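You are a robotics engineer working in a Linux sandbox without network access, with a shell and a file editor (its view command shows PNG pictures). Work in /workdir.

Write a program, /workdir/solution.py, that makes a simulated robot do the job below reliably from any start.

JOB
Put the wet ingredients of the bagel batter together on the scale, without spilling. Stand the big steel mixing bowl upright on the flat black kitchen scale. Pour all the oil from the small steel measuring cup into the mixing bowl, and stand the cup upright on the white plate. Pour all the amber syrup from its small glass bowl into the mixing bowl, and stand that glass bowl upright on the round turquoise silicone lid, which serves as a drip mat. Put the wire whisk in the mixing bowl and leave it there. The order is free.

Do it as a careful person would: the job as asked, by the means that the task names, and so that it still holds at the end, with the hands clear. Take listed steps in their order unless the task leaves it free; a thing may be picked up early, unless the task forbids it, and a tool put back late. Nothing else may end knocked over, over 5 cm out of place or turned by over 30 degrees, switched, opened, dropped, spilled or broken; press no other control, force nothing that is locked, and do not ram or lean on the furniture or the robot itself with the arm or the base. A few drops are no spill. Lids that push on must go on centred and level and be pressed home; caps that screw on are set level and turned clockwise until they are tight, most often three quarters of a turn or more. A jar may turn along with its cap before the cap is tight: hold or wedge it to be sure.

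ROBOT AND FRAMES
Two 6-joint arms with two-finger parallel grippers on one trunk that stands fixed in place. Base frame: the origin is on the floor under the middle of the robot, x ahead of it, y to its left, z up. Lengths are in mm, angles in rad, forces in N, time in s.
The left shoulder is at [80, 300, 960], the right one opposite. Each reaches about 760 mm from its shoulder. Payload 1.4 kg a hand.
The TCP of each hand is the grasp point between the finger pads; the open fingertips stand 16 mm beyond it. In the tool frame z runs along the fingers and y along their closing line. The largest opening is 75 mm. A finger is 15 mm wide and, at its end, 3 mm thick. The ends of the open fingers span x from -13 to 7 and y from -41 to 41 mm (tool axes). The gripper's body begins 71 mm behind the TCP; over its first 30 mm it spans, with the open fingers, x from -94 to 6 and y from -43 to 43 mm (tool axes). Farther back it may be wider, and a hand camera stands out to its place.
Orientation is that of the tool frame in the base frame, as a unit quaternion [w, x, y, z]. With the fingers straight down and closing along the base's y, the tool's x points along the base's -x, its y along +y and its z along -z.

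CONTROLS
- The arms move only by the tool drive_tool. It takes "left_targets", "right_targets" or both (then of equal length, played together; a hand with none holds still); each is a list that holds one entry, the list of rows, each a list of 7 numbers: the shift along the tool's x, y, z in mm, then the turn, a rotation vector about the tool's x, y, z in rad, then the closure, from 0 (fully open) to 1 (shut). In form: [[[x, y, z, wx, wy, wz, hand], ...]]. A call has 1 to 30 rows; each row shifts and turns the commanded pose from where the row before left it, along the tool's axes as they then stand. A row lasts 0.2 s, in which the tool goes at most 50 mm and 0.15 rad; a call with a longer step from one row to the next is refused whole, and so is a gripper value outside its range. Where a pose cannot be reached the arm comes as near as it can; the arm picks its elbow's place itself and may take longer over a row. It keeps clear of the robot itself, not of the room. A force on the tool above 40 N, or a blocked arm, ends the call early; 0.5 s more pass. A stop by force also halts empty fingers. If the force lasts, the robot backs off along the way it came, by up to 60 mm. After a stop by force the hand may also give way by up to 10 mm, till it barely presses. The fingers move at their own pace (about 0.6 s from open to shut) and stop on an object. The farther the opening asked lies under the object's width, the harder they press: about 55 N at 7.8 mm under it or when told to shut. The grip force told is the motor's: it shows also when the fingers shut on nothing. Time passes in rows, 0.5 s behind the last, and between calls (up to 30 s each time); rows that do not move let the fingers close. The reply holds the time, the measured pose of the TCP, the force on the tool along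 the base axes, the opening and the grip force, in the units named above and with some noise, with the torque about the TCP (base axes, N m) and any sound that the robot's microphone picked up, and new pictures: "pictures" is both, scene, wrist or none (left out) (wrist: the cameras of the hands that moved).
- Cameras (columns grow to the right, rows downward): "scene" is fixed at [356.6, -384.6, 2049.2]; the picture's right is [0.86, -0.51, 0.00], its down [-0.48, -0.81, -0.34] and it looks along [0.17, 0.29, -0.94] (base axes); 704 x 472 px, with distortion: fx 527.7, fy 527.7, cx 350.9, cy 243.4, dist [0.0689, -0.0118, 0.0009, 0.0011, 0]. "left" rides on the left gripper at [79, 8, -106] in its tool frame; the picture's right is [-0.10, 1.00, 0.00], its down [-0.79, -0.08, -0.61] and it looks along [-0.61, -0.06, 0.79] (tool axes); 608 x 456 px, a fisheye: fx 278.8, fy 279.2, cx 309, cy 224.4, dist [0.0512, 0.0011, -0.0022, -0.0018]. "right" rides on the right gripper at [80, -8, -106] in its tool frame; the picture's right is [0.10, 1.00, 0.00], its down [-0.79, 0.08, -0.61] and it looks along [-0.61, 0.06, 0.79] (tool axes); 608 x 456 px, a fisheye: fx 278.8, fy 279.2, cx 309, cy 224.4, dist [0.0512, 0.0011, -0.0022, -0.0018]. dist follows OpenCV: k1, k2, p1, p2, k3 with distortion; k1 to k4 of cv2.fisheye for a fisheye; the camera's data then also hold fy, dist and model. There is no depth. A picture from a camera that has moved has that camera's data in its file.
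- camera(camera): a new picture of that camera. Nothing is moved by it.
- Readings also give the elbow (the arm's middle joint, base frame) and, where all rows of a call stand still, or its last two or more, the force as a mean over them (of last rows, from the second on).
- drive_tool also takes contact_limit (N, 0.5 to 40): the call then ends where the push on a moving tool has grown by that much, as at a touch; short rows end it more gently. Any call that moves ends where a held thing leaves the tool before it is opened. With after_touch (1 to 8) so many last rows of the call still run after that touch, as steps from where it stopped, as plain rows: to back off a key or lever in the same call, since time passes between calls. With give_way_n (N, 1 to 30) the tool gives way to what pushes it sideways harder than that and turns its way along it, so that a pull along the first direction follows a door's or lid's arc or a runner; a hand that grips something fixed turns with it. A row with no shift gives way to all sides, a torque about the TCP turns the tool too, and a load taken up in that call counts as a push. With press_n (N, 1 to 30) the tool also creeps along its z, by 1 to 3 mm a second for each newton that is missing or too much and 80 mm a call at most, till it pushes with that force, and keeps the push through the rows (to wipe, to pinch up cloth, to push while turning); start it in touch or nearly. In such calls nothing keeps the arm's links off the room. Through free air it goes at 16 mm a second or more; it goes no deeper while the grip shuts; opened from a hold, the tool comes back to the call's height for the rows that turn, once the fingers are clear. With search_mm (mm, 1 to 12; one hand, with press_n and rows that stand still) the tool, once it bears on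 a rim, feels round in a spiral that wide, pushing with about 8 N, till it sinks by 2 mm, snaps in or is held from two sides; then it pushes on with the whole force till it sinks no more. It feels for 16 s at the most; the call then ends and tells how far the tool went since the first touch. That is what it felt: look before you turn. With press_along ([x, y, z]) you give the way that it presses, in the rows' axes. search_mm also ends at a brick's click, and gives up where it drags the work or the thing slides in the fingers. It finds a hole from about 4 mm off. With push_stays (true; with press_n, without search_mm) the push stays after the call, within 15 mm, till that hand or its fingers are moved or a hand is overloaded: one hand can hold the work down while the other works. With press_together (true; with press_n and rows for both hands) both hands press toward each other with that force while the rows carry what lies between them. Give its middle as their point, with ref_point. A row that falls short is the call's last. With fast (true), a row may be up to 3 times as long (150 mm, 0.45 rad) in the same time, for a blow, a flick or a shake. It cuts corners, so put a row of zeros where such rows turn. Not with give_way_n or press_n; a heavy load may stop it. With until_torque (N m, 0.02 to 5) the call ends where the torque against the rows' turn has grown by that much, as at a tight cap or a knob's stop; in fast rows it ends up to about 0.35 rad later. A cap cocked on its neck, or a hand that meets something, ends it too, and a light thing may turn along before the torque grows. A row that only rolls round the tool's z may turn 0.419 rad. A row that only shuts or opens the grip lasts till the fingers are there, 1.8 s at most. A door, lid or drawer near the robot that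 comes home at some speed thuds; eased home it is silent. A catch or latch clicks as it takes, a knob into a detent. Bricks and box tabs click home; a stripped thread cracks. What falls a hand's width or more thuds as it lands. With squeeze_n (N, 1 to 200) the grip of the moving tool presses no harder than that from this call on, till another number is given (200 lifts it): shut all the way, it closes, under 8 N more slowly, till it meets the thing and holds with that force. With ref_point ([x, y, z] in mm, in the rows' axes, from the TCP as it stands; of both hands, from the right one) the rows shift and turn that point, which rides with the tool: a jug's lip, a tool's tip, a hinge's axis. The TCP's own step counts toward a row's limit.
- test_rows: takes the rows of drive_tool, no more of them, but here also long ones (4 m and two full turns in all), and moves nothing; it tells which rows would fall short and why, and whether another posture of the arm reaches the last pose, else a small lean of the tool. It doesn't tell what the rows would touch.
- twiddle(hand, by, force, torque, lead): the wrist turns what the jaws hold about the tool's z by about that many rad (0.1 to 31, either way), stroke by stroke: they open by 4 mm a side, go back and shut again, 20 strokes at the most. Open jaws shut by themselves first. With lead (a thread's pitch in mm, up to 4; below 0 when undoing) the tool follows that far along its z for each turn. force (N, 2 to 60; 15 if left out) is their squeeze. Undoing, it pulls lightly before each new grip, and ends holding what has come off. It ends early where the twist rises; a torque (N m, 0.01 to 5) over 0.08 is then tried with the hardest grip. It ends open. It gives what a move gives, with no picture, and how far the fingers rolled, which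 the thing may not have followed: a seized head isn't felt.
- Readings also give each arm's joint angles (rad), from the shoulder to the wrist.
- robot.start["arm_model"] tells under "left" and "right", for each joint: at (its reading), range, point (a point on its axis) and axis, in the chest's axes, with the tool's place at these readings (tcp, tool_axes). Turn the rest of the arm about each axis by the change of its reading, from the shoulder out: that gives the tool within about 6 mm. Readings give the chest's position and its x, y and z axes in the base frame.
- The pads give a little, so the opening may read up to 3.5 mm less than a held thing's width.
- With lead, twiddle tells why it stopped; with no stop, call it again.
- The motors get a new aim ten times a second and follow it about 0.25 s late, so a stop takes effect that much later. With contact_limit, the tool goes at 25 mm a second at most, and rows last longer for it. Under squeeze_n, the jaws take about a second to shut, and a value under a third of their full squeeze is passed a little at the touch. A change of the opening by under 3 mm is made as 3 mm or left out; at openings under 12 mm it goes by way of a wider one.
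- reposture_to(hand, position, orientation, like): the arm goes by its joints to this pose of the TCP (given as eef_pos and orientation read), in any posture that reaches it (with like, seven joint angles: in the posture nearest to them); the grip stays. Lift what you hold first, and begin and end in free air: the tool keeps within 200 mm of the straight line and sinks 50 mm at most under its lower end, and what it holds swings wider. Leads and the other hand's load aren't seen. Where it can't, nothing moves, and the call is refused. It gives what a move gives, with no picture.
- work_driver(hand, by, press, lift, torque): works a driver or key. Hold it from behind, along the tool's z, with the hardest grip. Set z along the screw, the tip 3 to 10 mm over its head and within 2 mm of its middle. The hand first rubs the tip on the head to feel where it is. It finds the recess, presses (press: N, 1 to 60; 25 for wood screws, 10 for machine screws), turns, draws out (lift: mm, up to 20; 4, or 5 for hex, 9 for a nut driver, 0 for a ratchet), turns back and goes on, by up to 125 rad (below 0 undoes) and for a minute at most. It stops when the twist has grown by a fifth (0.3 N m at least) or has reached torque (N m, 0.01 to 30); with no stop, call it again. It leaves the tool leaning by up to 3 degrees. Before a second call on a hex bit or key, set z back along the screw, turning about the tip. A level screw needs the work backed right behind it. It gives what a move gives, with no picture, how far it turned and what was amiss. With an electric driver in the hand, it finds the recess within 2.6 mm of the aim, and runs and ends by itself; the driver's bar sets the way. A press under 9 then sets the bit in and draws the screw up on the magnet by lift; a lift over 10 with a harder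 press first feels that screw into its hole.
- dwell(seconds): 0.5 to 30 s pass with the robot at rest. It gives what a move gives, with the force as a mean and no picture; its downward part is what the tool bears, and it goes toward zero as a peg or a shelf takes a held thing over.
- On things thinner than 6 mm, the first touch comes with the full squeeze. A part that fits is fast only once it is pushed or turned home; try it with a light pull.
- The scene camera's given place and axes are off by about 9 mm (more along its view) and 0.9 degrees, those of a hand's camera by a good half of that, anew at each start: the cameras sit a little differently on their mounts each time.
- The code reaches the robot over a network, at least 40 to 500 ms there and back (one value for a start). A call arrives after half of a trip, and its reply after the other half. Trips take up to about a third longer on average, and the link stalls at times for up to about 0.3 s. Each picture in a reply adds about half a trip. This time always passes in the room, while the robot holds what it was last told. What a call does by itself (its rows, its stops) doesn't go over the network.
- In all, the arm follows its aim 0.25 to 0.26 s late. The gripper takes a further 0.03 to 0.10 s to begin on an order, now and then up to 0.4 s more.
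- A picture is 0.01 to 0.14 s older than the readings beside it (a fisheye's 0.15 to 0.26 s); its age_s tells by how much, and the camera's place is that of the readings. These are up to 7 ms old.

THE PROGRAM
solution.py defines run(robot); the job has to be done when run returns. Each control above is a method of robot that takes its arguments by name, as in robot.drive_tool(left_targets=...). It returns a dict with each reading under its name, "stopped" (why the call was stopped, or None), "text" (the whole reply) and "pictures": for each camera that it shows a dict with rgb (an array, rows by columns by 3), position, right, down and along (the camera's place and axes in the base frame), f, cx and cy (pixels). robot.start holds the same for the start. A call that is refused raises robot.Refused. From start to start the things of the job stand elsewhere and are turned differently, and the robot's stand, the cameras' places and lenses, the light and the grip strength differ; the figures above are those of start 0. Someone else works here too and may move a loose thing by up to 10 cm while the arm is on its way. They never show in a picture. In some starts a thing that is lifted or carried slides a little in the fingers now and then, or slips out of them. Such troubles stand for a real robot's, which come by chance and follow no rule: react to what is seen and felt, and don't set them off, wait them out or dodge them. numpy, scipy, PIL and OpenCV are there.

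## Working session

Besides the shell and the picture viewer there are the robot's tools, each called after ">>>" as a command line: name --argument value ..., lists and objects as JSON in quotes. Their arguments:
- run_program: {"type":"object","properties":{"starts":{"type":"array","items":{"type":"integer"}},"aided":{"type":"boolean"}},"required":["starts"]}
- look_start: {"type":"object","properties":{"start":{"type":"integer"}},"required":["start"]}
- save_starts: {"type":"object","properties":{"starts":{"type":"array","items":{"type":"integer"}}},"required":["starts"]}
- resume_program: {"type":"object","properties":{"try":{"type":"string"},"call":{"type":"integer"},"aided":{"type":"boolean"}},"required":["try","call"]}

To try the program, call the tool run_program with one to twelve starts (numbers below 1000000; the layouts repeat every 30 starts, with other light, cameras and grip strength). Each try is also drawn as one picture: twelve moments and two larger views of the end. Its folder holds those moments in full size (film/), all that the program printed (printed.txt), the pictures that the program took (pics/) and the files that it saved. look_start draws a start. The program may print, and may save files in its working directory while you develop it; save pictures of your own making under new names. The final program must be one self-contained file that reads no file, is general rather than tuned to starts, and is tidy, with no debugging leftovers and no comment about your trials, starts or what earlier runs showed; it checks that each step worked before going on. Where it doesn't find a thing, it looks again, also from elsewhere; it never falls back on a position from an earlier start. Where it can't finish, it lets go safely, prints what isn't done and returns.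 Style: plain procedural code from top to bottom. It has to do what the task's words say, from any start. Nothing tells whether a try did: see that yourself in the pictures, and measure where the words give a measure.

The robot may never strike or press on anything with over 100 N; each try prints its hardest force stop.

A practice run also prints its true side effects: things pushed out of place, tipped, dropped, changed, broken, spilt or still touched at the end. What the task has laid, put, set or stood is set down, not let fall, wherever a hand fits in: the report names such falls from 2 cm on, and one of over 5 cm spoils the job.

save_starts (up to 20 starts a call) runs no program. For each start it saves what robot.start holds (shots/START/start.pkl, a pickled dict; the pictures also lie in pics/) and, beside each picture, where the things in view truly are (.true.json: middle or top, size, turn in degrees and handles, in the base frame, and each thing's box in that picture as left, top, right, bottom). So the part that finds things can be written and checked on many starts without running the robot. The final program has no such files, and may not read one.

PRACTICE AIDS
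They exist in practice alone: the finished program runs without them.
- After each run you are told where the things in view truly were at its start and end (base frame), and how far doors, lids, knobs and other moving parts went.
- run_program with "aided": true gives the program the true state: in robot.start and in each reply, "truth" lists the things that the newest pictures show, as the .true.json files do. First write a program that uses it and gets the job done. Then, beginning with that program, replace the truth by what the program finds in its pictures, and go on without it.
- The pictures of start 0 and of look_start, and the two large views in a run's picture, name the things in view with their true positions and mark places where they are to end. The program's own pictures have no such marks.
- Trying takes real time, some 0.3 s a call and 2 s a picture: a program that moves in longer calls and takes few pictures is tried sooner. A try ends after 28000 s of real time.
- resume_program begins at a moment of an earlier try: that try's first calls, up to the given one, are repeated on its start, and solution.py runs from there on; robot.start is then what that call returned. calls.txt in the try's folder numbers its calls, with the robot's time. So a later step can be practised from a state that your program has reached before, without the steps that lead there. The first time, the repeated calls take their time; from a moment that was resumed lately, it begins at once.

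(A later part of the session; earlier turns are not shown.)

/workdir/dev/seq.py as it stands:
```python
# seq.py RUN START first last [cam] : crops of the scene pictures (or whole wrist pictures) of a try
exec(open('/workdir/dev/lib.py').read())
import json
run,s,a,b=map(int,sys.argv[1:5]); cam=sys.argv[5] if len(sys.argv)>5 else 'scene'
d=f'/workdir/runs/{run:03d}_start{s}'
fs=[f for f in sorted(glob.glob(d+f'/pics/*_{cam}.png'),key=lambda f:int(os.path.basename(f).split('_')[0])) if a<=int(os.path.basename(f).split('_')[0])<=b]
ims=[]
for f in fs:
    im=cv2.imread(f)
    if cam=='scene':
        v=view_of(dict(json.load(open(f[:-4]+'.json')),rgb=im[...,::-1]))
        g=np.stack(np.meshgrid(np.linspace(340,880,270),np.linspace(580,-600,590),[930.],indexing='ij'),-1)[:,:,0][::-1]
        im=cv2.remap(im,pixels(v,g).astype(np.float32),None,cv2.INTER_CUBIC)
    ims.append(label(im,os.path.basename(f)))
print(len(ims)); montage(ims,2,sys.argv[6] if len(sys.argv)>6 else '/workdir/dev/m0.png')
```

```bash
cd /workdir && sed -n 960,1454p solution.py
```

```text
        return cost
    play = gap(fingers + np.arange(0, 36, 7)[:, None, None, None] * UP, radii, {name: things[name]}, False).min(0)
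    return cost + 4 * short_of(play, 7) + 0.7 * short_of(play, 12)


def rest_of(name, things, y):
    """Poses of a thing in its place and their awkwardness; y holds its heading, then its shift and tilt, or the whisk's roll."""
    if name == "whisk":
        return leaning_whisk(things["bowl"][0], y[..., 0], y[..., 1]), (y[..., 1] / DEG / 25)**2
    shift, tilt = (np.concatenate([part, 0 * part[..., :1]], -1) for part in (60 * y[..., 1:3], 0.3 * y[..., 3:5]))
    rest = seat_of(things, name) + shift, turn(tilt) @ about(2, y[..., 0])
    return rest, (norm(shift) / 4)**2 + (norm(tilt) / DEG / 2)**2


def drawn_back(pose):
    """Tool poses with the fingers drawn off the whisk; lifted straight up, they might scoop its handle."""
    return pose[0] - 65 * pose[1][..., 2], pose[1]


def rest_cost(arm, things, name, hold, y):
    rest, awkward = rest_of(name, things, y)
    poses = [holding_pose(hold, *rest)]
    poses += [drawn_back(poses[0])] * (name == "whisk")
    cost = sum(sinking_cost(arm, without(things, name), name, pose, finger_balls(OPENING[name])) for pose in poses)
    room = gap(*placed(shell_balls(name), *rest), without(things, name, TARGET[name]), False)
    return cost + awkward + 4 * short_of(room, 6) + 0.3 * short_of(room, 30)


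def plan_grip(things, name, arm, side, guess=None):
    """The parameters and the cost of the best grip from which the thing can also be put in its place."""
    def cost(x):
        pose, hold, awkward = grip_of(name, things[name], side, x)
        stray = 0 if guess is None else 60 * ((x - guess)[:, :5]**2).sum(-1)
        return awkward + stray + grip_cost(arm, things, name, pose) + rest_cost(arm, things, name, hold, x[:, 5:])

    if guess is not None:
        return search(cost, guess, np.full(10, 0.06))
    facing = heading_of(things[name][0] - arm["base"]) + side * np.pi / 2
    first, second = ([0], [0]) if name == "whisk" else (facing + np.array([-0.8, -0.4, 0, 0.4]) * side, [0.55])
    starts = grid(first, second, [0], [0], [0], np.arange(0, 6.2, 0.3), [0], [0], [0], [0]).T
    return search(cost, starts, np.full(10, 0.2), 18, 300)


def choose_grip(arms, things, name):
    """Cost, arm, side and parameters of the best grip.

    A vessel has to pour from it, best of all inward. A grip that has failed gives way to others.
    """
    options = [(250, None, None, None)]
    for arm, side in itertools.product(arms, (1, -1)):
        if max(norm(things[place][0] - arm["base"]) for place in (name, TARGET[name])) < 900:
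            x, cost = plan_grip(things, name, arm, side)
            cost += 3 * arm["tried"].count((name, side))**2
            if name in POUR_TILTS and cost < options[0][0]:
                off = plan_pour(without(things, name), dict(arm, holds=name, hold=grip_of(name, things[name], side, x)[1]))[1]
                cost += 5 * (side != arm["side"]) + short_of(45, off) + 50 * short_of(POUR_RADIUS - 5, off)
            options.append((cost + norm(things[name][0] - arm["base"]) / 100, arm, side, x))
    return min(options, key=lambda option: option[0])


def plan_rest(things, arm, guess=None):
    """Parameters and joint angles that put the held thing in its place."""
    name, hold = arm["holds"], arm["hold"]
    starts = grid(np.arange(0, 6.2, 0.15), [0], [0], [0], [0]).T if guess is None else guess
    y = search(lambda y: rest_cost(arm, things, name, hold, y) + (0 if guess is None else 60 * ((y - guess)**2).sum(-1)),
               starts, np.full(5, 0.15 if guess is None else 0.05))[0]
    return y, solve_arm(arm, *holding_pose(hold, *rest_of(name, things, y)[0]))[0]


def plan_aloft(things, arm, pose, height):
    """Joint angles that hold a thing so high above a pose, or nearer by if that is too far. The whisk is kept from the counter's edge."""
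    def lifted(y):
        goal = pose[0] + height * UP + y[..., 1:] * [100, 100, height], about(2, y[..., 0]) @ pose[1]
        q, cost = strain(arm, holding_pose(arm["hold"], *goal), things, finger_balls(12))
        middles, radii = placed(shell_balls(arm["holds"]), *goal)
        brink = short_of(middles[..., 0].min(-1), COUNTER_EDGE + 60) * (arm["holds"] == "whisk")
        return q, cost + 0.3 * brink + 4 * short_of(gap(middles, radii, things, False), min(height, 15))

    y = search(lambda y: lifted(y)[1] + 15 * (y**2).sum(-1) + 100 * short_of(y[:, 3], 0), np.zeros(4), np.full(4, 0.4))[0]
    return lifted(y)[0]


def plan_look(things, arm, name, spot, distance, steepness, near):
    """Joint angles near the given ones from which the hand's camera has a free view of a thing at a spot."""
    front, banking = front_balls(arm), tool_pose(arm, near)[1][2, 1]
    aside = -0.25 * np.sign(arm["hold"][0][1]) if arm["holds"] else 0
    shares, in_the_way = np.linspace(0.1, 0.8, 12), without(things, name, "scale", "whisk")

    def cost(q):
        position, axes = tool_pose(arm, q)
        eye = position + axes @ [80, 0, -106]
        sight = spot - eye
        x, y, z = apply(inverse(axes), unit(sight)).T
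        aim = (np.arctan2(-x, z) / DEG - 19)**2 / 9 + ((y - aside) / 0.15)**2 + ((axes[:, 2, 1] - banking) / 0.08)**2
        slant = short_of(np.arcsin(-unit(sight)[:, 2]) / DEG, steepness)**2 / 4
        blocked = short_of(gap(eye[:, None] + shares[:, None] * sight[:, None], 12 + 40 * shares, in_the_way, False), 0)
        return (4 * strain(arm, (position, axes), things, front, 40)[1] + aim + slant + 2 * blocked
                + ((norm(sight) - distance) / 20)**2 + (norm((q - near) * LEVERS) / 80)**2)

    return search(cost, near, np.full(6, 0.3), 16, 240)[0]


def plan_pour(things, arm):
    """Joint angles that tip the held vessel ever farther, and how far its lip strays from the mixing bowl's middle."""
    name, hold, bowl, front = arm["holds"], arm["hold"], things["bowl"][0], front_balls(arm)
    away = heading_of(hold[1].T @ hold[0])

    def tipped(tilt, plan):
        """A plan holds the lip's place on the rim, the heading of the pour and the lip's position."""
        axes = about(2, plan[..., 1]) @ about(1, tilt * DEG) @ about(2, -plan[..., 0])
        lip = RADIUS[name] * level(plan[..., 0]) + HEIGHT[name] * UP
        pose = holding_pose(hold, plan[..., 2:] - apply(axes, lip), axes)
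        q, cost = strain(arm, pose, things, front, 30)
        return q, cost + 0.3 * short_of(placed(front, *pose)[0][..., 2].min(-1), bowl[2] + HEIGHT["bowl"] + 22)

    def cost(plan):
        off = norm((plan[:, 2:] + 12 * level(plan[:, 1]) - bowl) * FLAT)
        change = (((plan - before) / [0.1, 0.1, 12, 12, 12])**2).sum(-1)
        return (4 * tipped(tilt, plan)[1] + 40 * short_of(1.0, np.abs(plan[:, 0] - away))
                + (off / (12 if tilt > 30 else 40))**2 + 0.15 * plan[:, 4] + (1 if plans else 0.1) * change)

    plans = {}
    for tilt in POUR_TILTS[name]:
        facing = heading_of(bowl - arm["base"]) + away - heading_of(hold[1][2])
        before = plans[min(plans, key=lambda other: abs(other - tilt))] if plans else np.r_[away, facing, bowl + 180 * UP]
        plans[tilt] = search(cost, before, [0.3, 0.3, 30, 30, 20], 16, 240)[0]
    stops = np.array([tipped(tilt, plans[tilt])[0] for tilt in sorted(plans)])
    off = max(norm((plan[2:] - bowl) * FLAT) for tilt, plan in plans.items() if tilt > 30)
    return stops, off if room_around(arm, stops, things, front).min() > 4 else np.inf


# ---------------------------------------------------------------- keeping track of the things

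FAR_OUTLINE = {"bowl": 0.36, "cup": 0.37, "glass": 0.42, "lid": 0.46, "plate": 0.46}
NEAR_OUTLINE = {"cup": 0.33, "glass": 0.3, "lid": 0.42, "plate": 0.38}
FAINT_OUTLINE = 0.3  # enough for a vessel that the scene camera shows in the same place
LEAST_WIDTH = 1.5
HOLD_SPREAD = {"bowl": (5, 5, 10, 9, 9, 0), "cup": (4, 4, 5, 7, 7, 0), "glass": (3, 3, 4, 5, 5, 0)}
GRIP_WIDTHS = {"bowl": (4, 22), "cup": (LEAST_WIDTH, 15), "glass": (LEAST_WIDTH, 15), "whisk": (16, 26)}


def look(bot, view, *names):
    """Renew the places of those things that show in a view; returns the names of those that do not."""
    cues, hidden = cues_of(view), []
    for name in names:
        pose = find(bot, view, cues, name)
        if pose is None:
            hidden.append(name)
        else:
            bot["things"][name] = pose
    return hidden


def look_from_hands(bot, name):
    """Look for a thing with the hands' cameras, first where it was seen last. If it is still there, that truer place stands."""
    things, last = bot["things"], bot["things"].get(name)
    for spot in ([last[0]] if last else []) + list(grid([470, 700], [-360, -120, 120, 360], [COUNTER]).T):
        arm = min(bot["arms"], key=lambda arm: norm(spot - arm["base"]))
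        near = np.r_[arm["side"] * heading_of(spot - arm["base"]), 0.4, 1.5, 1.1, PARKED[4:]]
        travel(bot, arm, plan_look(things, arm, name, spot, 400, 58, near))
        hidden = look(bot, hand_view(bot, arm), name)
        park(bot, arm)
        if not hidden:
            if last and norm(things[name][0] - last[0]) < 35:
                things[name] = last
            return True
        things.pop(name, None)
    return False


def survey(bot):
    """With both arms parked, find all things anew, but for a target that is covered by what stands on it."""
    covered = [TARGET[name] for name, pose in bot["things"].items() if name in PROFILE and on_target(pose)]
    for name in look(bot, scene_view(bot), *without(LEAST_MATCH, *covered)):
        if name not in bot["lost"] and not look_from_hands(bot, name):
            bot["lost"].add(name)
        if name in bot["lost"]:
            bot["things"].pop(name, None)


def check_place(bot, name):
    """Make sure from above that a thing has not been moved; tells whether it shows at all."""
    before = bot["things"][name]
    hidden = look(bot, scene_view(bot), name)
    if norm((bot["things"][name][0] - before[0]) * FLAT) > 20:
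        raise Setback(f"the {name} has been moved")
    bot["things"][name] = before
    return not hidden


def sight(bot, arm, name, spread, least):
    """Fit a standing thing's outline in the hand's picture, after a check from above.

    Its height and uprightness are known, so they tell how the hand truly lies. What is left over
    corrects the thing's place, and with it all that the scene camera has given.
    """
    seen = check_place(bot, name)
    view, (position, tool), guess = hand_view(bot, arm), hand_pose(bot, arm), bot["things"][name]
    (at, axes), clarity = fit_pose(view, name, guess, spread, position)
    if clarity > (FAINT_OUTLINE if seen and name in PROFILE else least):
        righting = turn(np.cross(axes[:, 2], UP))
        shift = position + righting @ (at - position) - guess[0]
        arm["skew"], arm["sag"] = arm["skew"] @ tool.T @ righting @ tool, arm["sag"] + shift[2]
        bot["scene shift"] = bot["scene shift"] + shift * FLAT
        bot["things"].update({other: (pose[0] + shift * FLAT, pose[1]) for other, pose in bot["things"].items()})
    elif not seen:
        raise Setback(f"the {name} does not show where it was")


def sight_whisk(bot, arm, least, leeway):
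    """Correct the whisk's place from the hand's picture."""
    before = bot["things"]["whisk"]
    pose, match = fit_handle(hand_view(bot, arm), before, leeway)
    if match < least or norm(pose[0] - before[0] + (pose[1] - before[1]) @ WHISK_GRIP) > leeway:
        raise Setback("the whisk does not show where it was")
    bot["things"]["whisk"] = pose


def sight_from_afar(bot, arm, name, q):
    """On the way to these joint angles, stop where the hand's camera shows a thing well, and sight it."""
    things, (at, axes) = bot["things"], bot["things"][name]
    if name == "whisk":
        travel(bot, arm, plan_look(things, arm, name, at + axes @ WHISK_HANDLE, 240, 55, raised(arm, q, 110)))
        sight_whisk(bot, arm, 0.48, 150)
    else:
        top, steepness = at + HEIGHT[name] * UP, 54 if name == "bowl" else 33
        travel(bot, arm, plan_look(things, arm, name, top, 150 + 1.3 * RADIUS[name], steepness, raised(arm, q, 90)))
        sight(bot, arm, name, (16, 16, 6, 3, 3, 0), FAR_OUTLINE[name])


def sight_from_near(bot, arm, name):
    """Sight a thing once more from just above it. The mixing bowl is too big for that, and it hides the scale."""
    if name == "whisk":
        sight_whisk(bot, arm, 0.45, 30)
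    elif name == "bowl":
        check_place(bot, name)
    elif name != "scale":
        sight(bot, arm, name, (6, 6, 7, 1.5, 1.5, 0), NEAR_OUTLINE[name])


def in_hand(bot, arm):
    return arm["holds"] is not None and grip_width(bot, arm) > LEAST_WIDTH


def well_gripped(bot, arm):
    least, most = GRIP_WIDTHS[arm["holds"]]
    return least < grip_width(bot, arm) < most


def check_hold(bot, arm):
    if not in_hand(bot, arm):
        raise Setback(f"the {arm['holds']} has slipped out of the hand")


def measure_hold(bot, arm):
    """Correct a vessel's hold from pictures, since it may turn or slide between the fingers."""
    name = arm["holds"]
    check_hold(bot, arm)
    if name == "whisk":
        return
    view, tool = hand_view(bot, arm), hand_pose(bot, arm)
    pose, clarity = fit_pose(view, name, thing_pose(arm["hold"], tool), HOLD_SPREAD[name], tool[0])
    if name == "bowl":
        pose, clarity = fit_pose(scene_view(bot), name, pose, (12, 12, 0, 0, 0, 0))
    if clarity > CLEAR_OUTLINE:
        arm["hold"] = hold_of(tool, pose)


def grip_depth(arm):
    """How far the fingertips reach down the wall of the held vessel."""
    at, axes = arm["hold"]
    return HEIGHT[arm["holds"]] - ([0, 0, 16] - at) @ axes[:, 2]


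# ---------------------------------------------------------------- taking, pouring and putting

HOVER = {None: 50, "bowl": 55, "cup": 35, "glass": 35, "whisk": 170}
FULL_SQUEEZE, HINGE_SQUEEZE = 200, 12  # N; held softly, a drooping whisk rights itself on the bowl's floor


def hover(bot, arm, q):
    travel(bot, arm, raised(arm, q, HOVER[arm["holds"]] + 5))
    settle(bot, arm, raised(arm, q, HOVER[arm["holds"]]), 4)


def let_go(bot, arm):
    """Open the fingers, and note where the thing is left."""
    name, pose = arm["holds"], thing_pose(arm["hold"], hand_pose(bot, arm))
    arm["holds"], bot["things"][name] = None, pose if name == "whisk" else standing(bot["things"], name, pose)
    set_opening(bot, arm, OPENING[name], 5, squeeze_n=FULL_SQUEEZE)


def set_down(bot, arm, q):
    """From above these joint angles, lower the held thing, give its weight over and let go."""
    if arm["holds"] == "whisk":
        settle(bot, arm, raised(arm, q, 110), 3)
        set_opening(bot, arm, 0, 5, squeeze_n=HINGE_SQUEEZE)
    else:
        settle(bot, arm, raised(arm, q, 25), 3)
    check_hold(bot, arm)
    lower(bot, arm, tool_pose(arm, q)[0][2], 6)
    follow(bot, arm, raised(arm, joints(bot, arm), -16), 0.25)
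    let_go(bot, arm)


def straddle_handle(bot, arm, height):
    """Rest the fingertips lightly on the counter beside the whisk's handle. They narrow first, to keep off the counter's edge."""
    lower(bot, arm, height + 9)
    sight_whisk(bot, arm, 0.35, 20)
    set_opening(bot, arm, 30)
    follow(bot, arm, raised(arm, arm["aim"], -20), 0.2)
    follow(bot, arm, joints(bot, arm), 0.3)


def lift(bot, arm):
    """Raise what has been gripped, the whisk high enough to droop freely, and make sure that it is held well."""
    name, aloft = arm["holds"], plan_aloft(bot["things"], arm, arm["taken from"], 65)
    stops = [raised(arm, arm["aim"], 25), aloft] + [raised(arm, aloft, 70)] * (name == "whisk")
    follow(bot, arm, raised(arm, np.array(stops), LOAD_SAG[name]), 0.35)
    measure_hold(bot, arm)
    if not well_gripped(bot, arm) or name in WALL and grip_depth(arm) < 0.3 * WALL[name][2]:
        raise Setback(f"the {name} hangs by its very edge")


def take(bot, name):
    """Grip a thing and lift it; returns the arm that holds it."""
    things = bot["things"]
    arm, side, x = choose_grip(bot["arms"], things, name)[1:]
    if arm is None:
        raise Setback(f"the {name} is out of reach")

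    def grip(guess=None):
        x[:] = plan_grip(things, name, arm, side, guess)[0]
        return solve_arm(arm, *grip_of(name, things[name], side, x)[0])[0]

    arm["tried"].append((name, side))
    set_opening(bot, arm, OPENING[name], 1)
    sight_from_afar(bot, arm, name, grip(x.copy()))
    hover(bot, arm, grip())
    sight_from_near(bot, arm, name)
    settle(bot, arm, raised(arm, grip(x.copy()), 40))
    height = grip_of(name, things[name], side, x)[0][0][2]
    if name == "whisk":
        straddle_handle(bot, arm, height)
    else:
        lower(bot, arm, height)
    pose, hold, _ = grip_of(name, things[name], side, x)
    missed = hand_pose(bot, arm)[0] - pose[0]
    if missed[2] > (25 if name == "whisk" else 9):
        arm["berth"] = min(arm["berth"] + 4, 8)
        raise Setback(f"the fingers did not get down around the {name}")
    arm["holds"], arm["hold"] = name, (hold[0] - pose[1].T @ missed * [1, 0, name != "whisk"], hold[1])
    arm["taken from"] = things.pop(name)
    set_opening(bot, arm, 0, 5)
    if not well_gripped(bot, arm):
        let_go(bot, arm)
        raise Setback(f"the fingers missed the {name}")
    lift(bot, arm)
    return arm


def pour(bot, arm):
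    """Tip the held vessel over the mixing bowl, let it drain and right it again."""
    name = arm["holds"]
    look(bot, scene_view(bot), "bowl")
    stops, off = plan_pour(bot["things"], arm)
    if off > POUR_RADIUS:
        raise Setback(f"there is no safe way to pour from the {name}")
    travel(bot, arm, stops[0])
    settle(bot, arm, stops[0], 6)
    check_place(bot, "bowl")
    check_hold(bot, arm)
    stops += arm["aim"] - stops[0]
    try:
        follow(bot, arm, stops[1:], 0.25)
        bot["readings"] = bot["robot"].dwell(seconds=DRAIN_TIME[name])
        bot["emptied"].add(name)
    finally:
        follow(bot, arm, stops[norm((stops - arm["aim"]) * LEVERS).argmin()::-1], 0.5)


def put(bot, arm):
    """Set the held thing down in its place."""
    things, name, target = bot["things"], arm["holds"], TARGET[arm["holds"]]
    check_hold(bot, arm)
    if not on_target(arm["taken from"]):
        look(bot, scene_view(bot), target)
    if name != "bowl":
        sight_from_afar(bot, arm, target, plan_rest(things, arm)[1])
        measure_hold(bot, arm)
    plan, rest = plan_rest(things, arm)
    hover(bot, arm, rest)
    sight_from_near(bot, arm, target)
    measure_hold(bot, arm)
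    set_down(bot, arm, plan_rest(things, arm, plan)[1])
    arm["tried"].clear()
    if name == "whisk":
        follow(bot, arm, solve_arm(arm, *drawn_back(tool_pose(arm, arm["aim"])))[0], 0.3)


def deliver(bot, arm):
    """Empty the held thing if it is to pour, and put it in its place. A vessel gets three tries; the whisk is gripped anew for each."""
    for _ in range(1 if arm["holds"] == "whisk" else 3):
        try:
            if is_full(bot, arm["holds"]):
                pour(bot, arm)
            put(bot, arm)
        except Setback as trouble:
            print("Setback:", trouble)
        if not in_hand(bot, arm):
            return


def clear_hands(bot):
    """Set back what could not be delivered, draw the fingers off and park the arms."""
    for arm in bot["arms"]:
        if in_hand(bot, arm):
            back = plan_aloft(bot["things"], arm, arm["taken from"], 0)
            hover(bot, arm, back)
            set_down(bot, arm, back)
        if arm["holds"]:
            let_go(bot, arm)
        if norm(arm["aim"] - PARKED) > 0.01:
            follow(bot, arm, raised(arm, arm["aim"], 75), 0.4)
            park(bot, arm)


# ---------------------------------------------------------------- the job

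STEPS = {"bowl": "stand the mixing bowl on the scale", "glass": "pour the syrup and stand its bowl on the lid",
         "cup": "pour the oil and stand its cup on the plate", "whisk": "put the whisk in the mixing bowl"}


def new_bot(robot):
    bot = {"robot": robot, "readings": robot.start, "arms": [], "things": {}, "scene shift": np.zeros(3),
           "emptied": set(), "lost": set(), "tries": dict.fromkeys(STEPS, 0)}
    for name, side in (("left", -1), ("right", 1)):
        arm = {"name": name, "side": side, "base": BASES[name], "skew": np.eye(3), "sag": USUAL_SAG,
               "mount": np.zeros(3), "berth": 0, "opening": FULL_OPENING, "holds": None, "tried": []}
        bot["arms"].append(dict(arm, aim=joints(bot, arm)))
    return bot


def get_ready(bot, arm):
    """Draw an arm back from the counter, then up and out of the scene camera's view."""
    follow(bot, arm, [arm["aim"] + [0, -0.25, 0.25, 0, 0, 0], np.r_[arm["aim"][0], PARKED[1:]], PARKED])
    calibrate_mount(bot, arm)
    anchor(bot, arm, PARKED)


def open_steps(bot):
    return [name for name in STEPS if not in_place(bot["things"], name) or is_full(bot, name)]


def workable_steps(bot):
    return [name for name in open_steps(bot) if bot["tries"][name] < 6 and {"bowl", name, TARGET[name]} <= set(bot["things"])]


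def make_way(bot):
    """If on the scale the mixing bowl hampers the grip on the glass, it has to wait on the counter until that is done."""
    things = bot["things"]
    if "glass" not in workable_steps(bot) or "scale" not in things:
        things.pop("spot", None)
    elif "spot" not in things:
        places = things["bowl"][0] if in_place(things, "bowl") else seat_of(things, "bowl"), find_spot(scene_view(bot), things)
        if places[1] is not None:
            on_scale, aside = (choose_grip(bot["arms"], dict(things, bowl=(at, np.eye(3))), "glass")[0] for at in places)
            if aside + 15 < on_scale:
                things["spot"] = places[1], np.eye(3)


def run(robot):
    bot = new_bot(robot)
    for arm in bot["arms"]:
        try:
            get_ready(bot, arm)
        except (Setback, robot.Refused) as trouble:
            print("Setback:", trouble)
    for _ in range(28):
        try:
            clear_hands(bot)
            survey(bot)
            make_way(bot)
            if not workable_steps(bot):
                break
            name = workable_steps(bot)[0]
            bot["tries"][name] += 1
            deliver(bot, take(bot, name))
        except (Setback, robot.Refused) as trouble:
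            print("Setback:", trouble)
    bot["things"].pop("spot", None)
    for name in open_steps(bot):
        print("Not done:", STEPS[name])
    if not open_steps(bot):
        print("All four steps are done.")
```

```bash
cd /workdir && ls runs/072_start343/ runs/072_start343/pics | head -80; grep -a -n "camera" runs/072_start343/calls.txt
```

```text
runs/072_start343/:
calls.txt
film
film.png
pics
printed.txt
solution.py

runs/072_start343/pics:
000_left.json
000_left.png
000_right.json
000_right.png
000_scene.json
000_scene.png
004_left.json
004_left.png
010_right.json
010_right.png
013_scene.json
013_scene.png
014_scene.json
014_scene.png
019_scene.json
019_scene.png
020_right.json
020_right.png
024_scene.json
024_scene.png
036_right.json
036_right.png
037_scene.json
037_scene.png
038_scene.json
038_scene.png
043_right.json
043_right.png
044_scene.json
044_scene.png
056_scene.json
056_scene.png
057_scene.json
057_scene.png
061_scene.json
061_scene.png
062_right.json
062_right.png
068_scene.json
068_scene.png
069_right.json
069_right.png
080_right.json
080_right.png
081_scene.json
081_scene.png
084_scene.json
084_scene.png
093_scene.json
093_scene.png
095_scene.json
095_scene.png
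096_right.json
096_right.png
097_right.json
097_right.png
100_scene.json
100_scene.png
101_right.json
101_right.png
102_right.json
102_right.png
114_scene.json
114_scene.png
118_scene.json
118_scene.png
119_left.json
119_left.png
123_scene.json
123_scene.png
124_left.json
11:11 17.4 s camera
12:12 23.8 s camera
15:15 61.5 s camera
19:19 75.2 s camera
30:30 94.3 s camera
31:31 94.8 s camera
36:36 107.6 s camera
46:46 126.8 s camera
47:47 133.5 s camera
50:50 170.1 s camera
56:56 183.4 s camera
68:68 205.5 s camera
71:71 214.6 s camera
78:78 260.5 s camera
80:80 265.9 s camera
85:85 275.1 s camera
98:98 296.7 s camera
101:101 317.9 s camera
106:106 327.3 s camera
115:115 345.4 s camera
118:118 353.8 s camera
125:125 385.6 s camera
127:127 391.2 s camera
133:133 402.4 s camera
147:147 425.2 s camera
176:176 485.7 s camera
206:206 558.3 s camera
212:212 569.7 s camera
229:229 601.9 s camera
```

```bash
cd /workdir && ls runs/072_start343/pics | grep png | tail -30; python3 dev/seq.py 72 343 155 260 scene
```

```text
100_scene.png
101_right.png
102_right.png
114_scene.png
118_scene.png
119_left.png
123_scene.png
124_left.png
131_left.png
132_scene.png
135_scene.png
143_scene.png
145_scene.png
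146_left.png
147_left.png
151_scene.png
152_left.png
153_left.png
166_scene.png
169_left.png
173_left.png
185_left.png
197_scene.png
200_right.png
212_right.png
219_right.png
229_scene.png
230_right.png
235_scene.png
253_scene.png
5
```

>>> run_program --starts '[361,362,363,364,368,369,370,371,374,380,384,389]'

```text
start 361: the program ran to its end; ended at 807 s after 306 calls; force stops 0; side effects: none; picture: runs/073_start361/film.png
truly, at the start (base frame, mm): steel mixing bowl middle [485.0, -458.0, 972.0], turned -5.0 degrees; kitchen scale pan top [628.0, -160.0, 928.0], turned -90.0 degrees; measuring cup middle [732.0, 60.0, 936.0], turned 0.0 degrees; side plate middle [506.0, 142.0, 920.0], turned -172.0 degrees; glass syrup bowl middle [796.0, -257.0, 935.0], turned -153.0 degrees; silicone cup lid middle [734.0, -445.0, 920.0], turned -4.0 degrees; whisk middle [440.0, -150.0, 937.0], turned 90.0 degrees; baking unit top drawer middle [609.0, 150.0, 723.0], slid to 0.0 (shut 0.0, open 380.0); bowl cupboard drawer middle [609.0, -475.0, 734.0], slid to 0.0 (shut 0.0, open 380.0)
truly, at the end (base frame, mm): steel mixing bowl middle [644.0, -148.0, 990.0], turned -63.0 degrees; kitchen scale pan top [628.0, -160.0, 928.0], turned -90.0 degrees; measuring cup middle [545.0, 164.0, 942.0], turned 23.0 degrees; side plate middle [506.0, 142.0, 920.0], turned -172.0 degrees; glass syrup bowl middle [726.0, -446.0, 955.0], turned 168.0 degrees; silicone cup lid middle [737.0, -446.0, 920.0], turned -4.0 degrees; whisk middle [614.0, -102.0, 1024.0], turned -62.0 degrees
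truly, parts that move: baking unit top drawer slides from 0 (shut) to 380 (open) mm: 0 at the start, 0 to 0 on the way, 0 at the end; bowl cupboard drawer slides from 0 (shut) to 380 (open) mm: 0 at the start, 0 to 0 on the way, 0 at the end; kitchen scale tare button slides from 0 (shut) to 2 (open) mm: -0 at the start, -0 to -0 on the way, -0 at the end
Setback: there is no safe way to pour from the cup
Setback: there is no safe way to pour from the cup
Setback: there is no safe way to pour from the cup
Setback: the cup hangs by its very edge
All four steps are done.

start 362: the program ran to its end; ended at 575 s after 210 calls; force stops 0; side effects: none; picture: runs/073_start362/film.png
truly, at the start (base frame, mm): steel mixing bowl middle [510.0, -420.0, 972.0], turned -90.0 degrees; kitchen scale pan top [628.0, -160.0, 928.0], turned -90.0 degrees; measuring cup middle [732.0, 60.0, 936.0], turned 0.0 degrees; side plate middle [485.0, 237.0, 920.0], turned 40.0 degrees; glass syrup bowl middle [775.0, -283.0, 935.0], turned -1.0 degrees; silicone cup lid middle [720.0, -468.0, 920.0], turned -180.0 degrees; whisk middle [440.0, -150.0, 937.0], turned 90.0 degrees; baking unit top drawer middle [609.0, 150.0, 723.0], slid to 0.0 (shut 0.0, open 380.0); bowl cupboard drawer middle [609.0, -475.0, 734.0], slid to 0.0 (shut 0.0, open 380.0)
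truly, at the end (base frame, mm): steel mixing bowl middle [633.0, -159.0, 990.0], turned -87.0 degrees; kitchen scale pan top [628.0, -160.0, 928.0], turned -90.0 degrees; measuring cup middle [532.0, 229.0, 942.0], turned -12.0 degrees; side plate middle [485.0, 237.0, 920.0], turned 40.0 degrees; glass syrup bowl middle [711.0, -468.0, 955.0], turned -11.0 degrees; silicone cup lid middle [720.0, -468.0, 920.0], turned -180.0 degrees; whisk middle [631.0, -214.0, 1023.0], turned 85.0 degrees
truly, parts that move: baking unit top drawer slides from 0 (shut) to 380 (open) mm: 0 at the start, 0 to 0 on the way, 0 at the end; bowl cupboard drawer slides from 0 (shut) to 380 (open) mm: 0 at the start, 0 to 0 on the way, 0 at the end; kitchen scale tare button slides from 0 (shut) to 2 (open) mm: -0 at the start, -0 to -0 on the way, -0 at the end
Setback: the fingers missed the cup
All four steps are done.

start 363: the simulator could not run this start; take another

start 364: the program ran to its end; ended at 549 s after 193 calls; force stops 0; side effects: none; picture: runs/073_start364/film.png
truly, at the start (base frame, mm): steel mixing bowl middle [510.0, -220.0, 972.0], turned -90.0 degrees; kitchen scale pan top [628.0, 40.0, 928.0], turned -90.0 degrees; measuring cup middle [732.0, 260.0, 936.0], turned 0.0 degrees; side plate middle [480.0, 415.0, 920.0], turned -82.0 degrees; glass syrup bowl middle [788.0, -106.0, 935.0], turned 5.0 degrees; silicone cup lid middle [715.0, -274.0, 920.0], turned -8.0 degrees; whisk middle [440.0, 50.0, 937.0], turned 90.0 degrees; baking unit top drawer middle [609.0, 350.0, 723.0], slid to 0.0 (shut 0.0, open 380.0); bowl cupboard drawer middle [609.0, -275.0, 734.0], slid to 0.0 (shut 0.0, open 380.0);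 kitchen scale tare button middle [524.0, -15.0, 929.0], slid to -0.0 (shut 0.0, open 2.0); kitchen scale middle [610.0, 40.0, 919.0], turned -90.0 degrees
truly, at the end (base frame, mm): steel mixing bowl middle [639.0, 45.0, 990.0], turned -81.0 degrees; kitchen scale pan top [628.0, 40.0, 928.0], turned -90.0 degrees; measuring cup middle [519.0, 413.0, 942.0], turned -6.0 degrees; side plate middle [480.0, 415.0, 920.0], turned -82.0 degrees; glass syrup bowl middle [707.0, -278.0, 955.0], turned 6.0 degrees; silicone cup lid middle [715.0, -274.0, 920.0], turned -9.0 degrees; whisk middle [636.0, -10.0, 1024.0], turned 87.0 degrees
truly, parts that move: baking unit top drawer slides from 0 (shut) to 380 (open) mm: 0 at the start, 0 to 0 on the way, 0 at the end; bowl cupboard drawer slides from 0 (shut) to 380 (open) mm: 0 at the start, 0 to 0 on the way, 0 at the end; kitchen scale tare button slides from 0 (shut) to 2 (open) mm: -0 at the start, -0 to -0 on the way, -0 at the end
All four steps are done.

start 368: the program ran to its end; ended at 555 s after 191 calls; force stops 0; side effects: none; picture: runs/073_start368/film.png
truly, at the start (base frame, mm): steel mixing bowl middle [505.0, -272.0, 972.0], turned -85.0 degrees; kitchen scale pan top [628.0, 40.0, 928.0], turned -90.0 degrees; measuring cup middle [732.0, 260.0, 936.0], turned 0.0 degrees; side plate middle [486.0, 334.0, 920.0], turned 165.0 degrees; glass syrup bowl middle [736.0, -113.0, 935.0], turned 71.0 degrees; silicone cup lid middle [720.0, -250.0, 920.0], turned -90.0 degrees; whisk middle [440.0, 50.0, 937.0], turned 90.0 degrees; kitchen scale tare button middle [524.0, -15.0, 929.0], slid to -0.0 (shut 0.0, open 2.0); kitchen scale middle [610.0, 40.0, 919.0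], turned -90.0 degrees; baking unit top drawer middle [609.0, 350.0, 723.0], slid to 0.0 (shut 0.0, open 380.0)
truly, at the end (base frame, mm): steel mixing bowl middle [640.0, 35.0, 990.0], turned -36.0 degrees; kitchen scale pan top [628.0, 40.0, 928.0], turned -90.0 degrees; measuring cup middle [518.0, 311.0, 942.0], turned -23.0 degrees; side plate middle [486.0, 334.0, 920.0], turned 165.0 degrees; glass syrup bowl middle [713.0, -254.0, 955.0], turned 65.0 degrees; silicone cup lid middle [721.0, -250.0, 920.0], turned -90.0 degrees; whisk middle [637.0, -22.0, 1023.0], turned 78.0 degrees
truly, parts that move: kitchen scale tare button slides from 0 (shut) to 2 (open) mm: -0 at the start, -0 to -0 on the way, -0 at the end; baking unit top drawer slides from 0 (shut) to 380 (open) mm: 0 at the start, 0 to 0 on the way, 0 at the end
All four steps are done.

start 369: the program ran to its end; ended at 604 s after 232 calls; force stops 0; side effects: none; picture: runs/073_start369/film.png
truly, at the start (base frame, mm): steel mixing bowl middle [510.0, -220.0, 972.0], turned -90.0 degrees; kitchen scale pan top [628.0, 40.0, 928.0], turned -90.0 degrees; measuring cup middle [732.0, 260.0, 936.0], turned 0.0 degrees; side plate middle [497.0, 361.0, 920.0], turned -176.0 degrees; glass syrup bowl middle [799.0, -87.0, 935.0], turned 68.0 degrees; silicone cup lid middle [723.0, -293.0, 920.0], turned -178.0 degrees; whisk middle [440.0, 50.0, 937.0], turned 90.0 degrees; baking unit top drawer middle [609.0, 350.0, 723.0], slid to 0.0 (shut 0.0, open 380.0); bowl cupboard drawer middle [609.0, -275.0, 734.0], slid to 0.0 (shut 0.0, open 380.0); kitchen scale tare button middle [524.0, -15.0, 929.0], slid to -0.0 (shut 0.0, open 2.0); kitchen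 scale middle [610.0, 40.0, 919.0], turned -90.0 degrees
truly, at the end (base frame, mm): steel mixing bowl middle [634.0, 42.0, 990.0], turned -29.0 degrees; kitchen scale pan top [628.0, 40.0, 928.0], turned -90.0 degrees; measuring cup middle [535.0, 357.0, 942.0], turned -8.0 degrees; side plate middle [497.0, 361.0, 920.0], turned -176.0 degrees; glass syrup bowl middle [717.0, -296.0, 955.0], turned 19.0 degrees; silicone cup lid middle [723.0, -293.0, 920.0], turned -178.0 degrees; whisk middle [582.0, 62.0, 1025.0], turned -30.0 degrees
truly, parts that move: baking unit top drawer slides from 0 (shut) to 380 (open) mm: 0 at the start, 0 to 0 on the way, 0 at the end; bowl cupboard drawer slides from 0 (shut) to 380 (open) mm: 0 at the start, 0 to 0 on the way, 0 at the end; kitchen scale tare button slides from 0 (shut) to 2 (open) mm: -0 at the start, -0 to -0 on the way, -0 at the end
All four steps are done.

start 370: the program ran to its end; ended at 876 s after 291 calls; force stops 0; side effects: none; picture: runs/073_start370/film.png
truly, at the start (base frame, mm): steel mixing bowl middle [510.0, -420.0, 972.0], turned -90.0 degrees; kitchen scale pan top [628.0, -160.0, 928.0], turned -90.0 degrees; measuring cup middle [732.0, 60.0, 936.0], turned 0.0 degrees; side plate middle [458.0, 202.0, 920.0], turned -83.0 degrees; glass syrup bowl middle [808.0, -283.0, 935.0], turned -8.0 degrees; silicone cup lid middle [713.0, -436.0, 920.0], turned 94.0 degrees; whisk middle [440.0, -150.0, 937.0], turned 90.0 degrees; baking unit top drawer middle [609.0, 150.0, 723.0], slid to 0.0 (shut 0.0, open 380.0); bowl cupboard drawer middle [609.0, -475.0, 734.0], slid to 0.0 (shut 0.0, open 380.0)
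truly, at the end (base frame, mm): steel mixing bowl middle [638.0, -170.0, 990.0], turned -95.0 degrees; kitchen scale pan top [628.0, -160.0, 928.0], turned -90.0 degrees; measuring cup middle [424.0, 213.0, 942.0], turned 160.0 degrees; side plate middle [458.0, 202.0, 920.0], turned -83.0 degrees; glass syrup bowl middle [705.0, -436.0, 955.0], turned -44.0 degrees; silicone cup lid middle [714.0, -436.0, 920.0], turned 94.0 degrees; whisk middle [629.0, -223.0, 1025.0], turned 86.0 degrees
truly, parts that move: baking unit top drawer slides from 0 (shut) to 380 (open) mm: 0 at the start, 0 to 0 on the way, 0 at the end; bowl cupboard drawer slides from 0 (shut) to 380 (open) mm: 0 at the start, 0 to 0 on the way, 0 at the end; kitchen scale tare button slides from 0 (shut) to 2 (open) mm: -0 at the start, -0 to -0 on the way, -0 at the end
Setback: the fingers missed the cup
Setback: the fingers did not get down around the cup
Setback: the fingers did not get down around the cup
All four steps are done.

start 371: the program ran to its end; ended at 666 s after 243 calls; force stops 0; side effects: none; picture: runs/073_start371/film.png
truly, at the start (base frame, mm): steel mixing bowl middle [510.0, -320.0, 972.0], turned -90.0 degrees; kitchen scale pan top [628.0, -60.0, 928.0], turned -90.0 degrees; measuring cup middle [732.0, 160.0, 936.0], turned 0.0 degrees; side plate middle [507.0, 274.0, 920.0], turned 69.0 degrees; glass syrup bowl middle [796.0, -171.0, 935.0], turned 33.0 degrees; silicone cup lid middle [712.0, -359.0, 920.0], turned 92.0 degrees; whisk middle [440.0, -50.0, 937.0], turned 90.0 degrees; baking unit top drawer middle [609.0, 250.0, 723.0], slid to 0.0 (shut 0.0, open 380.0)
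truly, at the end (base frame, mm): steel mixing bowl middle [627.0, -58.0, 990.0], turned -91.0 degrees; kitchen scale pan top [628.0, -60.0, 928.0], turned -90.0 degrees; measuring cup middle [548.0, 281.0, 942.0], turned 25.0 degrees; side plate middle [507.0, 274.0, 920.0], turned 69.0 degrees; glass syrup bowl middle [704.0, -356.0, 955.0], turned -18.0 degrees; silicone cup lid middle [712.0, -359.0, 920.0], turned 92.0 degrees; whisk middle [625.0, -114.0, 1024.0], turned 92.0 degrees
truly, parts that move: baking unit top drawer slides from 0 (shut) to 380 (open) mm: 0 at the start, 0 to 0 on the way, 0 at the end; kitchen scale tare button slides from 0 (shut) to 2 (open) mm: -0 at the start, -0 to -0 on the way, -0 at the end
All four steps are done.

start 374: the program ran to its end; ended at 576 s after 392 calls; force stops 0; side effects: mixing bowl is still touched; picture: runs/073_start374/film.png
truly, at the start (base frame, mm): steel mixing bowl middle [510.0, -320.0, 972.0], turned -90.0 degrees; kitchen scale pan top [628.0, -60.0, 928.0], turned -90.0 degrees; measuring cup middle [732.0, 160.0, 936.0], turned 0.0 degrees; side plate middle [477.0, 322.0, 920.0], turned 76.0 degrees; glass syrup bowl middle [723.0, -257.0, 935.0], turned -20.0 degrees; silicone cup lid middle [708.0, -388.0, 920.0], turned -1.0 degrees; whisk middle [440.0, -50.0, 937.0], turned 90.0 degrees; baking unit top drawer middle [609.0, 250.0, 723.0], slid to 0.0 (shut 0.0, open 380.0)
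truly, at the end (base frame, mm): steel mixing bowl middle [447.0, -287.0, 991.0], turned -100.0 degrees; kitchen scale pan top [628.0, -60.0, 928.0], turned -90.0 degrees; measuring cup middle [732.0, 160.0, 936.0], turned 0.0 degrees; side plate middle [477.0, 322.0, 920.0], turned 76.0 degrees; glass syrup bowl middle [723.0, -257.0, 935.0], turned -20.0 degrees; silicone cup lid middle [708.0, -388.0, 920.0], turned -1.0 degrees; whisk middle [440.0, -50.0, 937.0], turned 90.0 degrees; kitchen scale tare button middle [524.0, -115.0, 929.0], slid to -0.0 (shut 0.0, open 2.0); kitchen scale middle [610.0, -60.0, 919.0], turned -90.0 degrees; lid middle [910.0, -215.0, 1004.0], turned -90.0 degrees; egg middle [870.0, -392.0, 936.0], turned 167.0 degrees; seed mix jar middle [910.0, -215.0, 959.0], turned -90.0 degrees; lid middle [910.0, -100.0, 1029.0], turned -90.0 degrees; egg bowl middle [885.0, -390.0, 935.0], turned -90.0 degrees; coconut oil jar middle [910.0, -100.0, 971.0], turned -90.0 degrees; egg middle [917.0, -392.0, 936.0], turned 167.0 degrees
truly, parts that move: baking unit top drawer slides from 0 (shut) to 380 (open) mm: 0 at the start, 0 to 0 on the way, 0 at the end; kitchen scale tare button slides from 0 (shut) to 2 (open) mm: -0 at the start, -0 to -0 on the way, -0 at the end
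Setback: the right arm: it did not get through
Setback: the right arm: it did not get through
Setback: the right arm: it did not get through
Setback: the right arm: it did not get through
Setback: the right arm: it did not get through
Setback: the right arm: it did not get through
Setback: the right arm: it did not get through
Setback: the right arm: it did not get through
Setback: the right arm: it did not get through
Setback: the right arm: it did not get through
Setback: the right arm: it did not get through
Setback: the right arm: it did not get through
Setback: the right arm: it did not get through
Setback: the right arm: it did not get through
Setback: the right arm: it did not get through
Setback: the right arm: it did not get through
Setback: the right arm: it did not get through
Setback: the right arm: it did not get through
Setback: the right arm: it did not get through
Setback: the right arm: it did not get through
Setback: the right arm: it did not get through
Setback: the right arm: it did not get through
Setback: the right arm: it did not get through
Setback: the right arm: it did not get through
Setback: the right arm: it did not get through
Setback: the right arm: it did not get through
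Setback: the right arm: it did not get through
Setback: the right arm: it did not get through
Setback: the right arm: it did not get through
Setback: the right arm: it did not get through
Not done: stand the mixing bowl on the scale
Not done: pour the syrup and stand its bowl on the lid
Not done: pour the oil and stand its cup on the plate
Not done: put the whisk in the mixing bowl

start 380: the program ran to its end; ended at 538 s after 189 calls; force stops 0; side effects: none; picture: runs/073_start380/film.png
truly, at the start (base frame, mm): steel mixing bowl middle [510.0, -120.0, 972.0], turned -90.0 degrees; kitchen scale pan top [628.0, 140.0, 928.0], turned -90.0 degrees; measuring cup middle [732.0, 360.0, 936.0], turned 0.0 degrees; side plate middle [498.0, 456.0, 920.0], turned -14.0 degrees; glass syrup bowl middle [713.0, -17.0, 935.0], turned 86.0 degrees; silicone cup lid middle [729.0, -222.0, 920.0], turned -91.0 degrees; whisk middle [440.0, 150.0, 937.0], turned 90.0 degrees; kitchen scale tare button middle [524.0, 85.0, 929.0], slid to -0.0 (shut 0.0, open 2.0); kitchen scale middle [610.0, 140.0, 919.0], turned -90.0 degrees; bowl cupboard drawer middle [609.0, -175.0, 734.0], slid to 0.0 (shut 0.0, open 380.0); baking unit top drawer middle [609.0, 450.0, 723.0], slid to 0.0 (shut 0.0, open 380.0)
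truly, at the end (base frame, mm): steel mixing bowl middle [633.0, 146.0, 990.0], turned -60.0 degrees; kitchen scale pan top [628.0, 140.0, 928.0], turned -90.0 degrees; measuring cup middle [545.0, 459.0, 942.0], turned 1.0 degrees; side plate middle [498.0, 456.0, 920.0], turned -14.0 degrees; glass syrup bowl middle [724.0, -226.0, 955.0], turned 89.0 degrees; silicone cup lid middle [730.0, -222.0, 920.0], turned -91.0 degrees; whisk middle [600.0, 101.0, 1022.0], turned 55.0 degrees
truly, parts that move: kitchen scale tare button slides from 0 (shut) to 2 (open) mm: -0 at the start, -0 to -0 on the way, -0 at the end; bowl cupboard drawer slides from 0 (shut) to 380 (open) mm: 0 at the start, 0 to 0 on the way, 0 at the end; baking unit top drawer slides from 0 (shut) to 380 (open) mm: 0 at the start, 0 to 0 on the way, 0 at the end
All four steps are done.

start 384: the program ran to its end; ended at 581 s after 238 calls; force stops 0; side effects: none; picture: runs/073_start384/film.png
truly, at the start (base frame, mm): steel mixing bowl middle [510.0, -320.0, 972.0], turned -90.0 degrees; kitchen scale pan top [628.0, -60.0, 928.0], turned -90.0 degrees; measuring cup middle [732.0, 160.0, 936.0], turned 0.0 degrees; side plate middle [510.0, 292.0, 920.0], turned 19.0 degrees; glass syrup bowl middle [791.0, -147.0, 935.0], turned -30.0 degrees; silicone cup lid middle [720.0, -350.0, 920.0], turned -90.0 degrees; whisk middle [440.0, -50.0, 937.0], turned 90.0 degrees; baking unit top drawer middle [609.0, 250.0, 723.0], slid to 0.0 (shut 0.0, open 380.0)
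truly, at the end (base frame, mm): steel mixing bowl middle [631.0, -58.0, 990.0], turned -59.0 degrees; kitchen scale pan top [628.0, -60.0, 928.0], turned -90.0 degrees; measuring cup middle [556.0, 290.0, 942.0], turned -5.0 degrees; side plate middle [510.0, 292.0, 920.0], turned 19.0 degrees; glass syrup bowl middle [715.0, -354.0, 955.0], turned -79.0 degrees; silicone cup lid middle [721.0, -350.0, 920.0], turned -90.0 degrees; whisk middle [590.0, -22.0, 1025.0], turned -49.0 degrees
truly, parts that move: baking unit top drawer slides from 0 (shut) to 380 (open) mm: 0 at the start, 0 to 0 on the way, 0 at the end; kitchen scale tare button slides from 0 (shut) to 2 (open) mm: -0 at the start, -0 to -0 on the way, -0 at the end; bowl cupboard drawer slides from 0 (shut) to 380 (open) mm: 0 at the start, 0 to 0 on the way, 0 at the end
All four steps are done.

start 389: the program ran to its end; ended at 610 s after 226 calls; force stops 0; side effects: none; picture: runs/073_start389/film.png
truly, at the start (base frame, mm): steel mixing bowl middle [511.0, -347.0, 972.0], turned 86.0 degrees; kitchen scale pan top [628.0, 40.0, 928.0], turned -90.0 degrees; measuring cup middle [732.0, 260.0, 936.0], turned 0.0 degrees; side plate middle [485.0, 348.0, 920.0], turned 135.0 degrees; glass syrup bowl middle [763.0, -106.0, 935.0], turned 173.0 degrees; silicone cup lid middle [719.0, -278.0, 920.0], turned 92.0 degrees; whisk middle [440.0, 50.0, 937.0], turned 90.0 degrees; kitchen scale tare button middle [524.0, -15.0, 929.0], slid to -0.0 (shut 0.0, open 2.0); kitchen scale middle [610.0, 40.0, 919.0], turned -90.0 degrees; baking unit top drawer middle [609.0, 350.0, 723.0], slid to 0.0 (shut 0.0, open 380.0)
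truly, at the end (base frame, mm): steel mixing bowl middle [641.0, 41.0, 990.0], turned 79.0 degrees; kitchen scale pan top [628.0, 40.0, 928.0], turned -90.0 degrees; measuring cup middle [524.0, 343.0, 942.0], turned -11.0 degrees; side plate middle [485.0, 348.0, 920.0], turned 135.0 degrees; glass syrup bowl middle [716.0, -282.0, 955.0], turned 178.0 degrees; silicone cup lid middle [722.0, -278.0, 920.0], turned 92.0 degrees; whisk middle [635.0, -14.0, 1024.0], turned 86.0 degrees
truly, parts that move: kitchen scale tare button slides from 0 (shut) to 2 (open) mm: -0 at the start, -0 to -0 on the way, -0 at the end; baking unit top drawer slides from 0 (shut) to 380 (open) mm: 0 at the start, 0 to 0 on the way, 0 at the end; bowl cupboard drawer slides from 0 (shut) to 380 (open) mm: 0 at the start, 0 to 0 on the way, 0 at the end
Setback: the whisk does not show where it was
All four steps are done.
```

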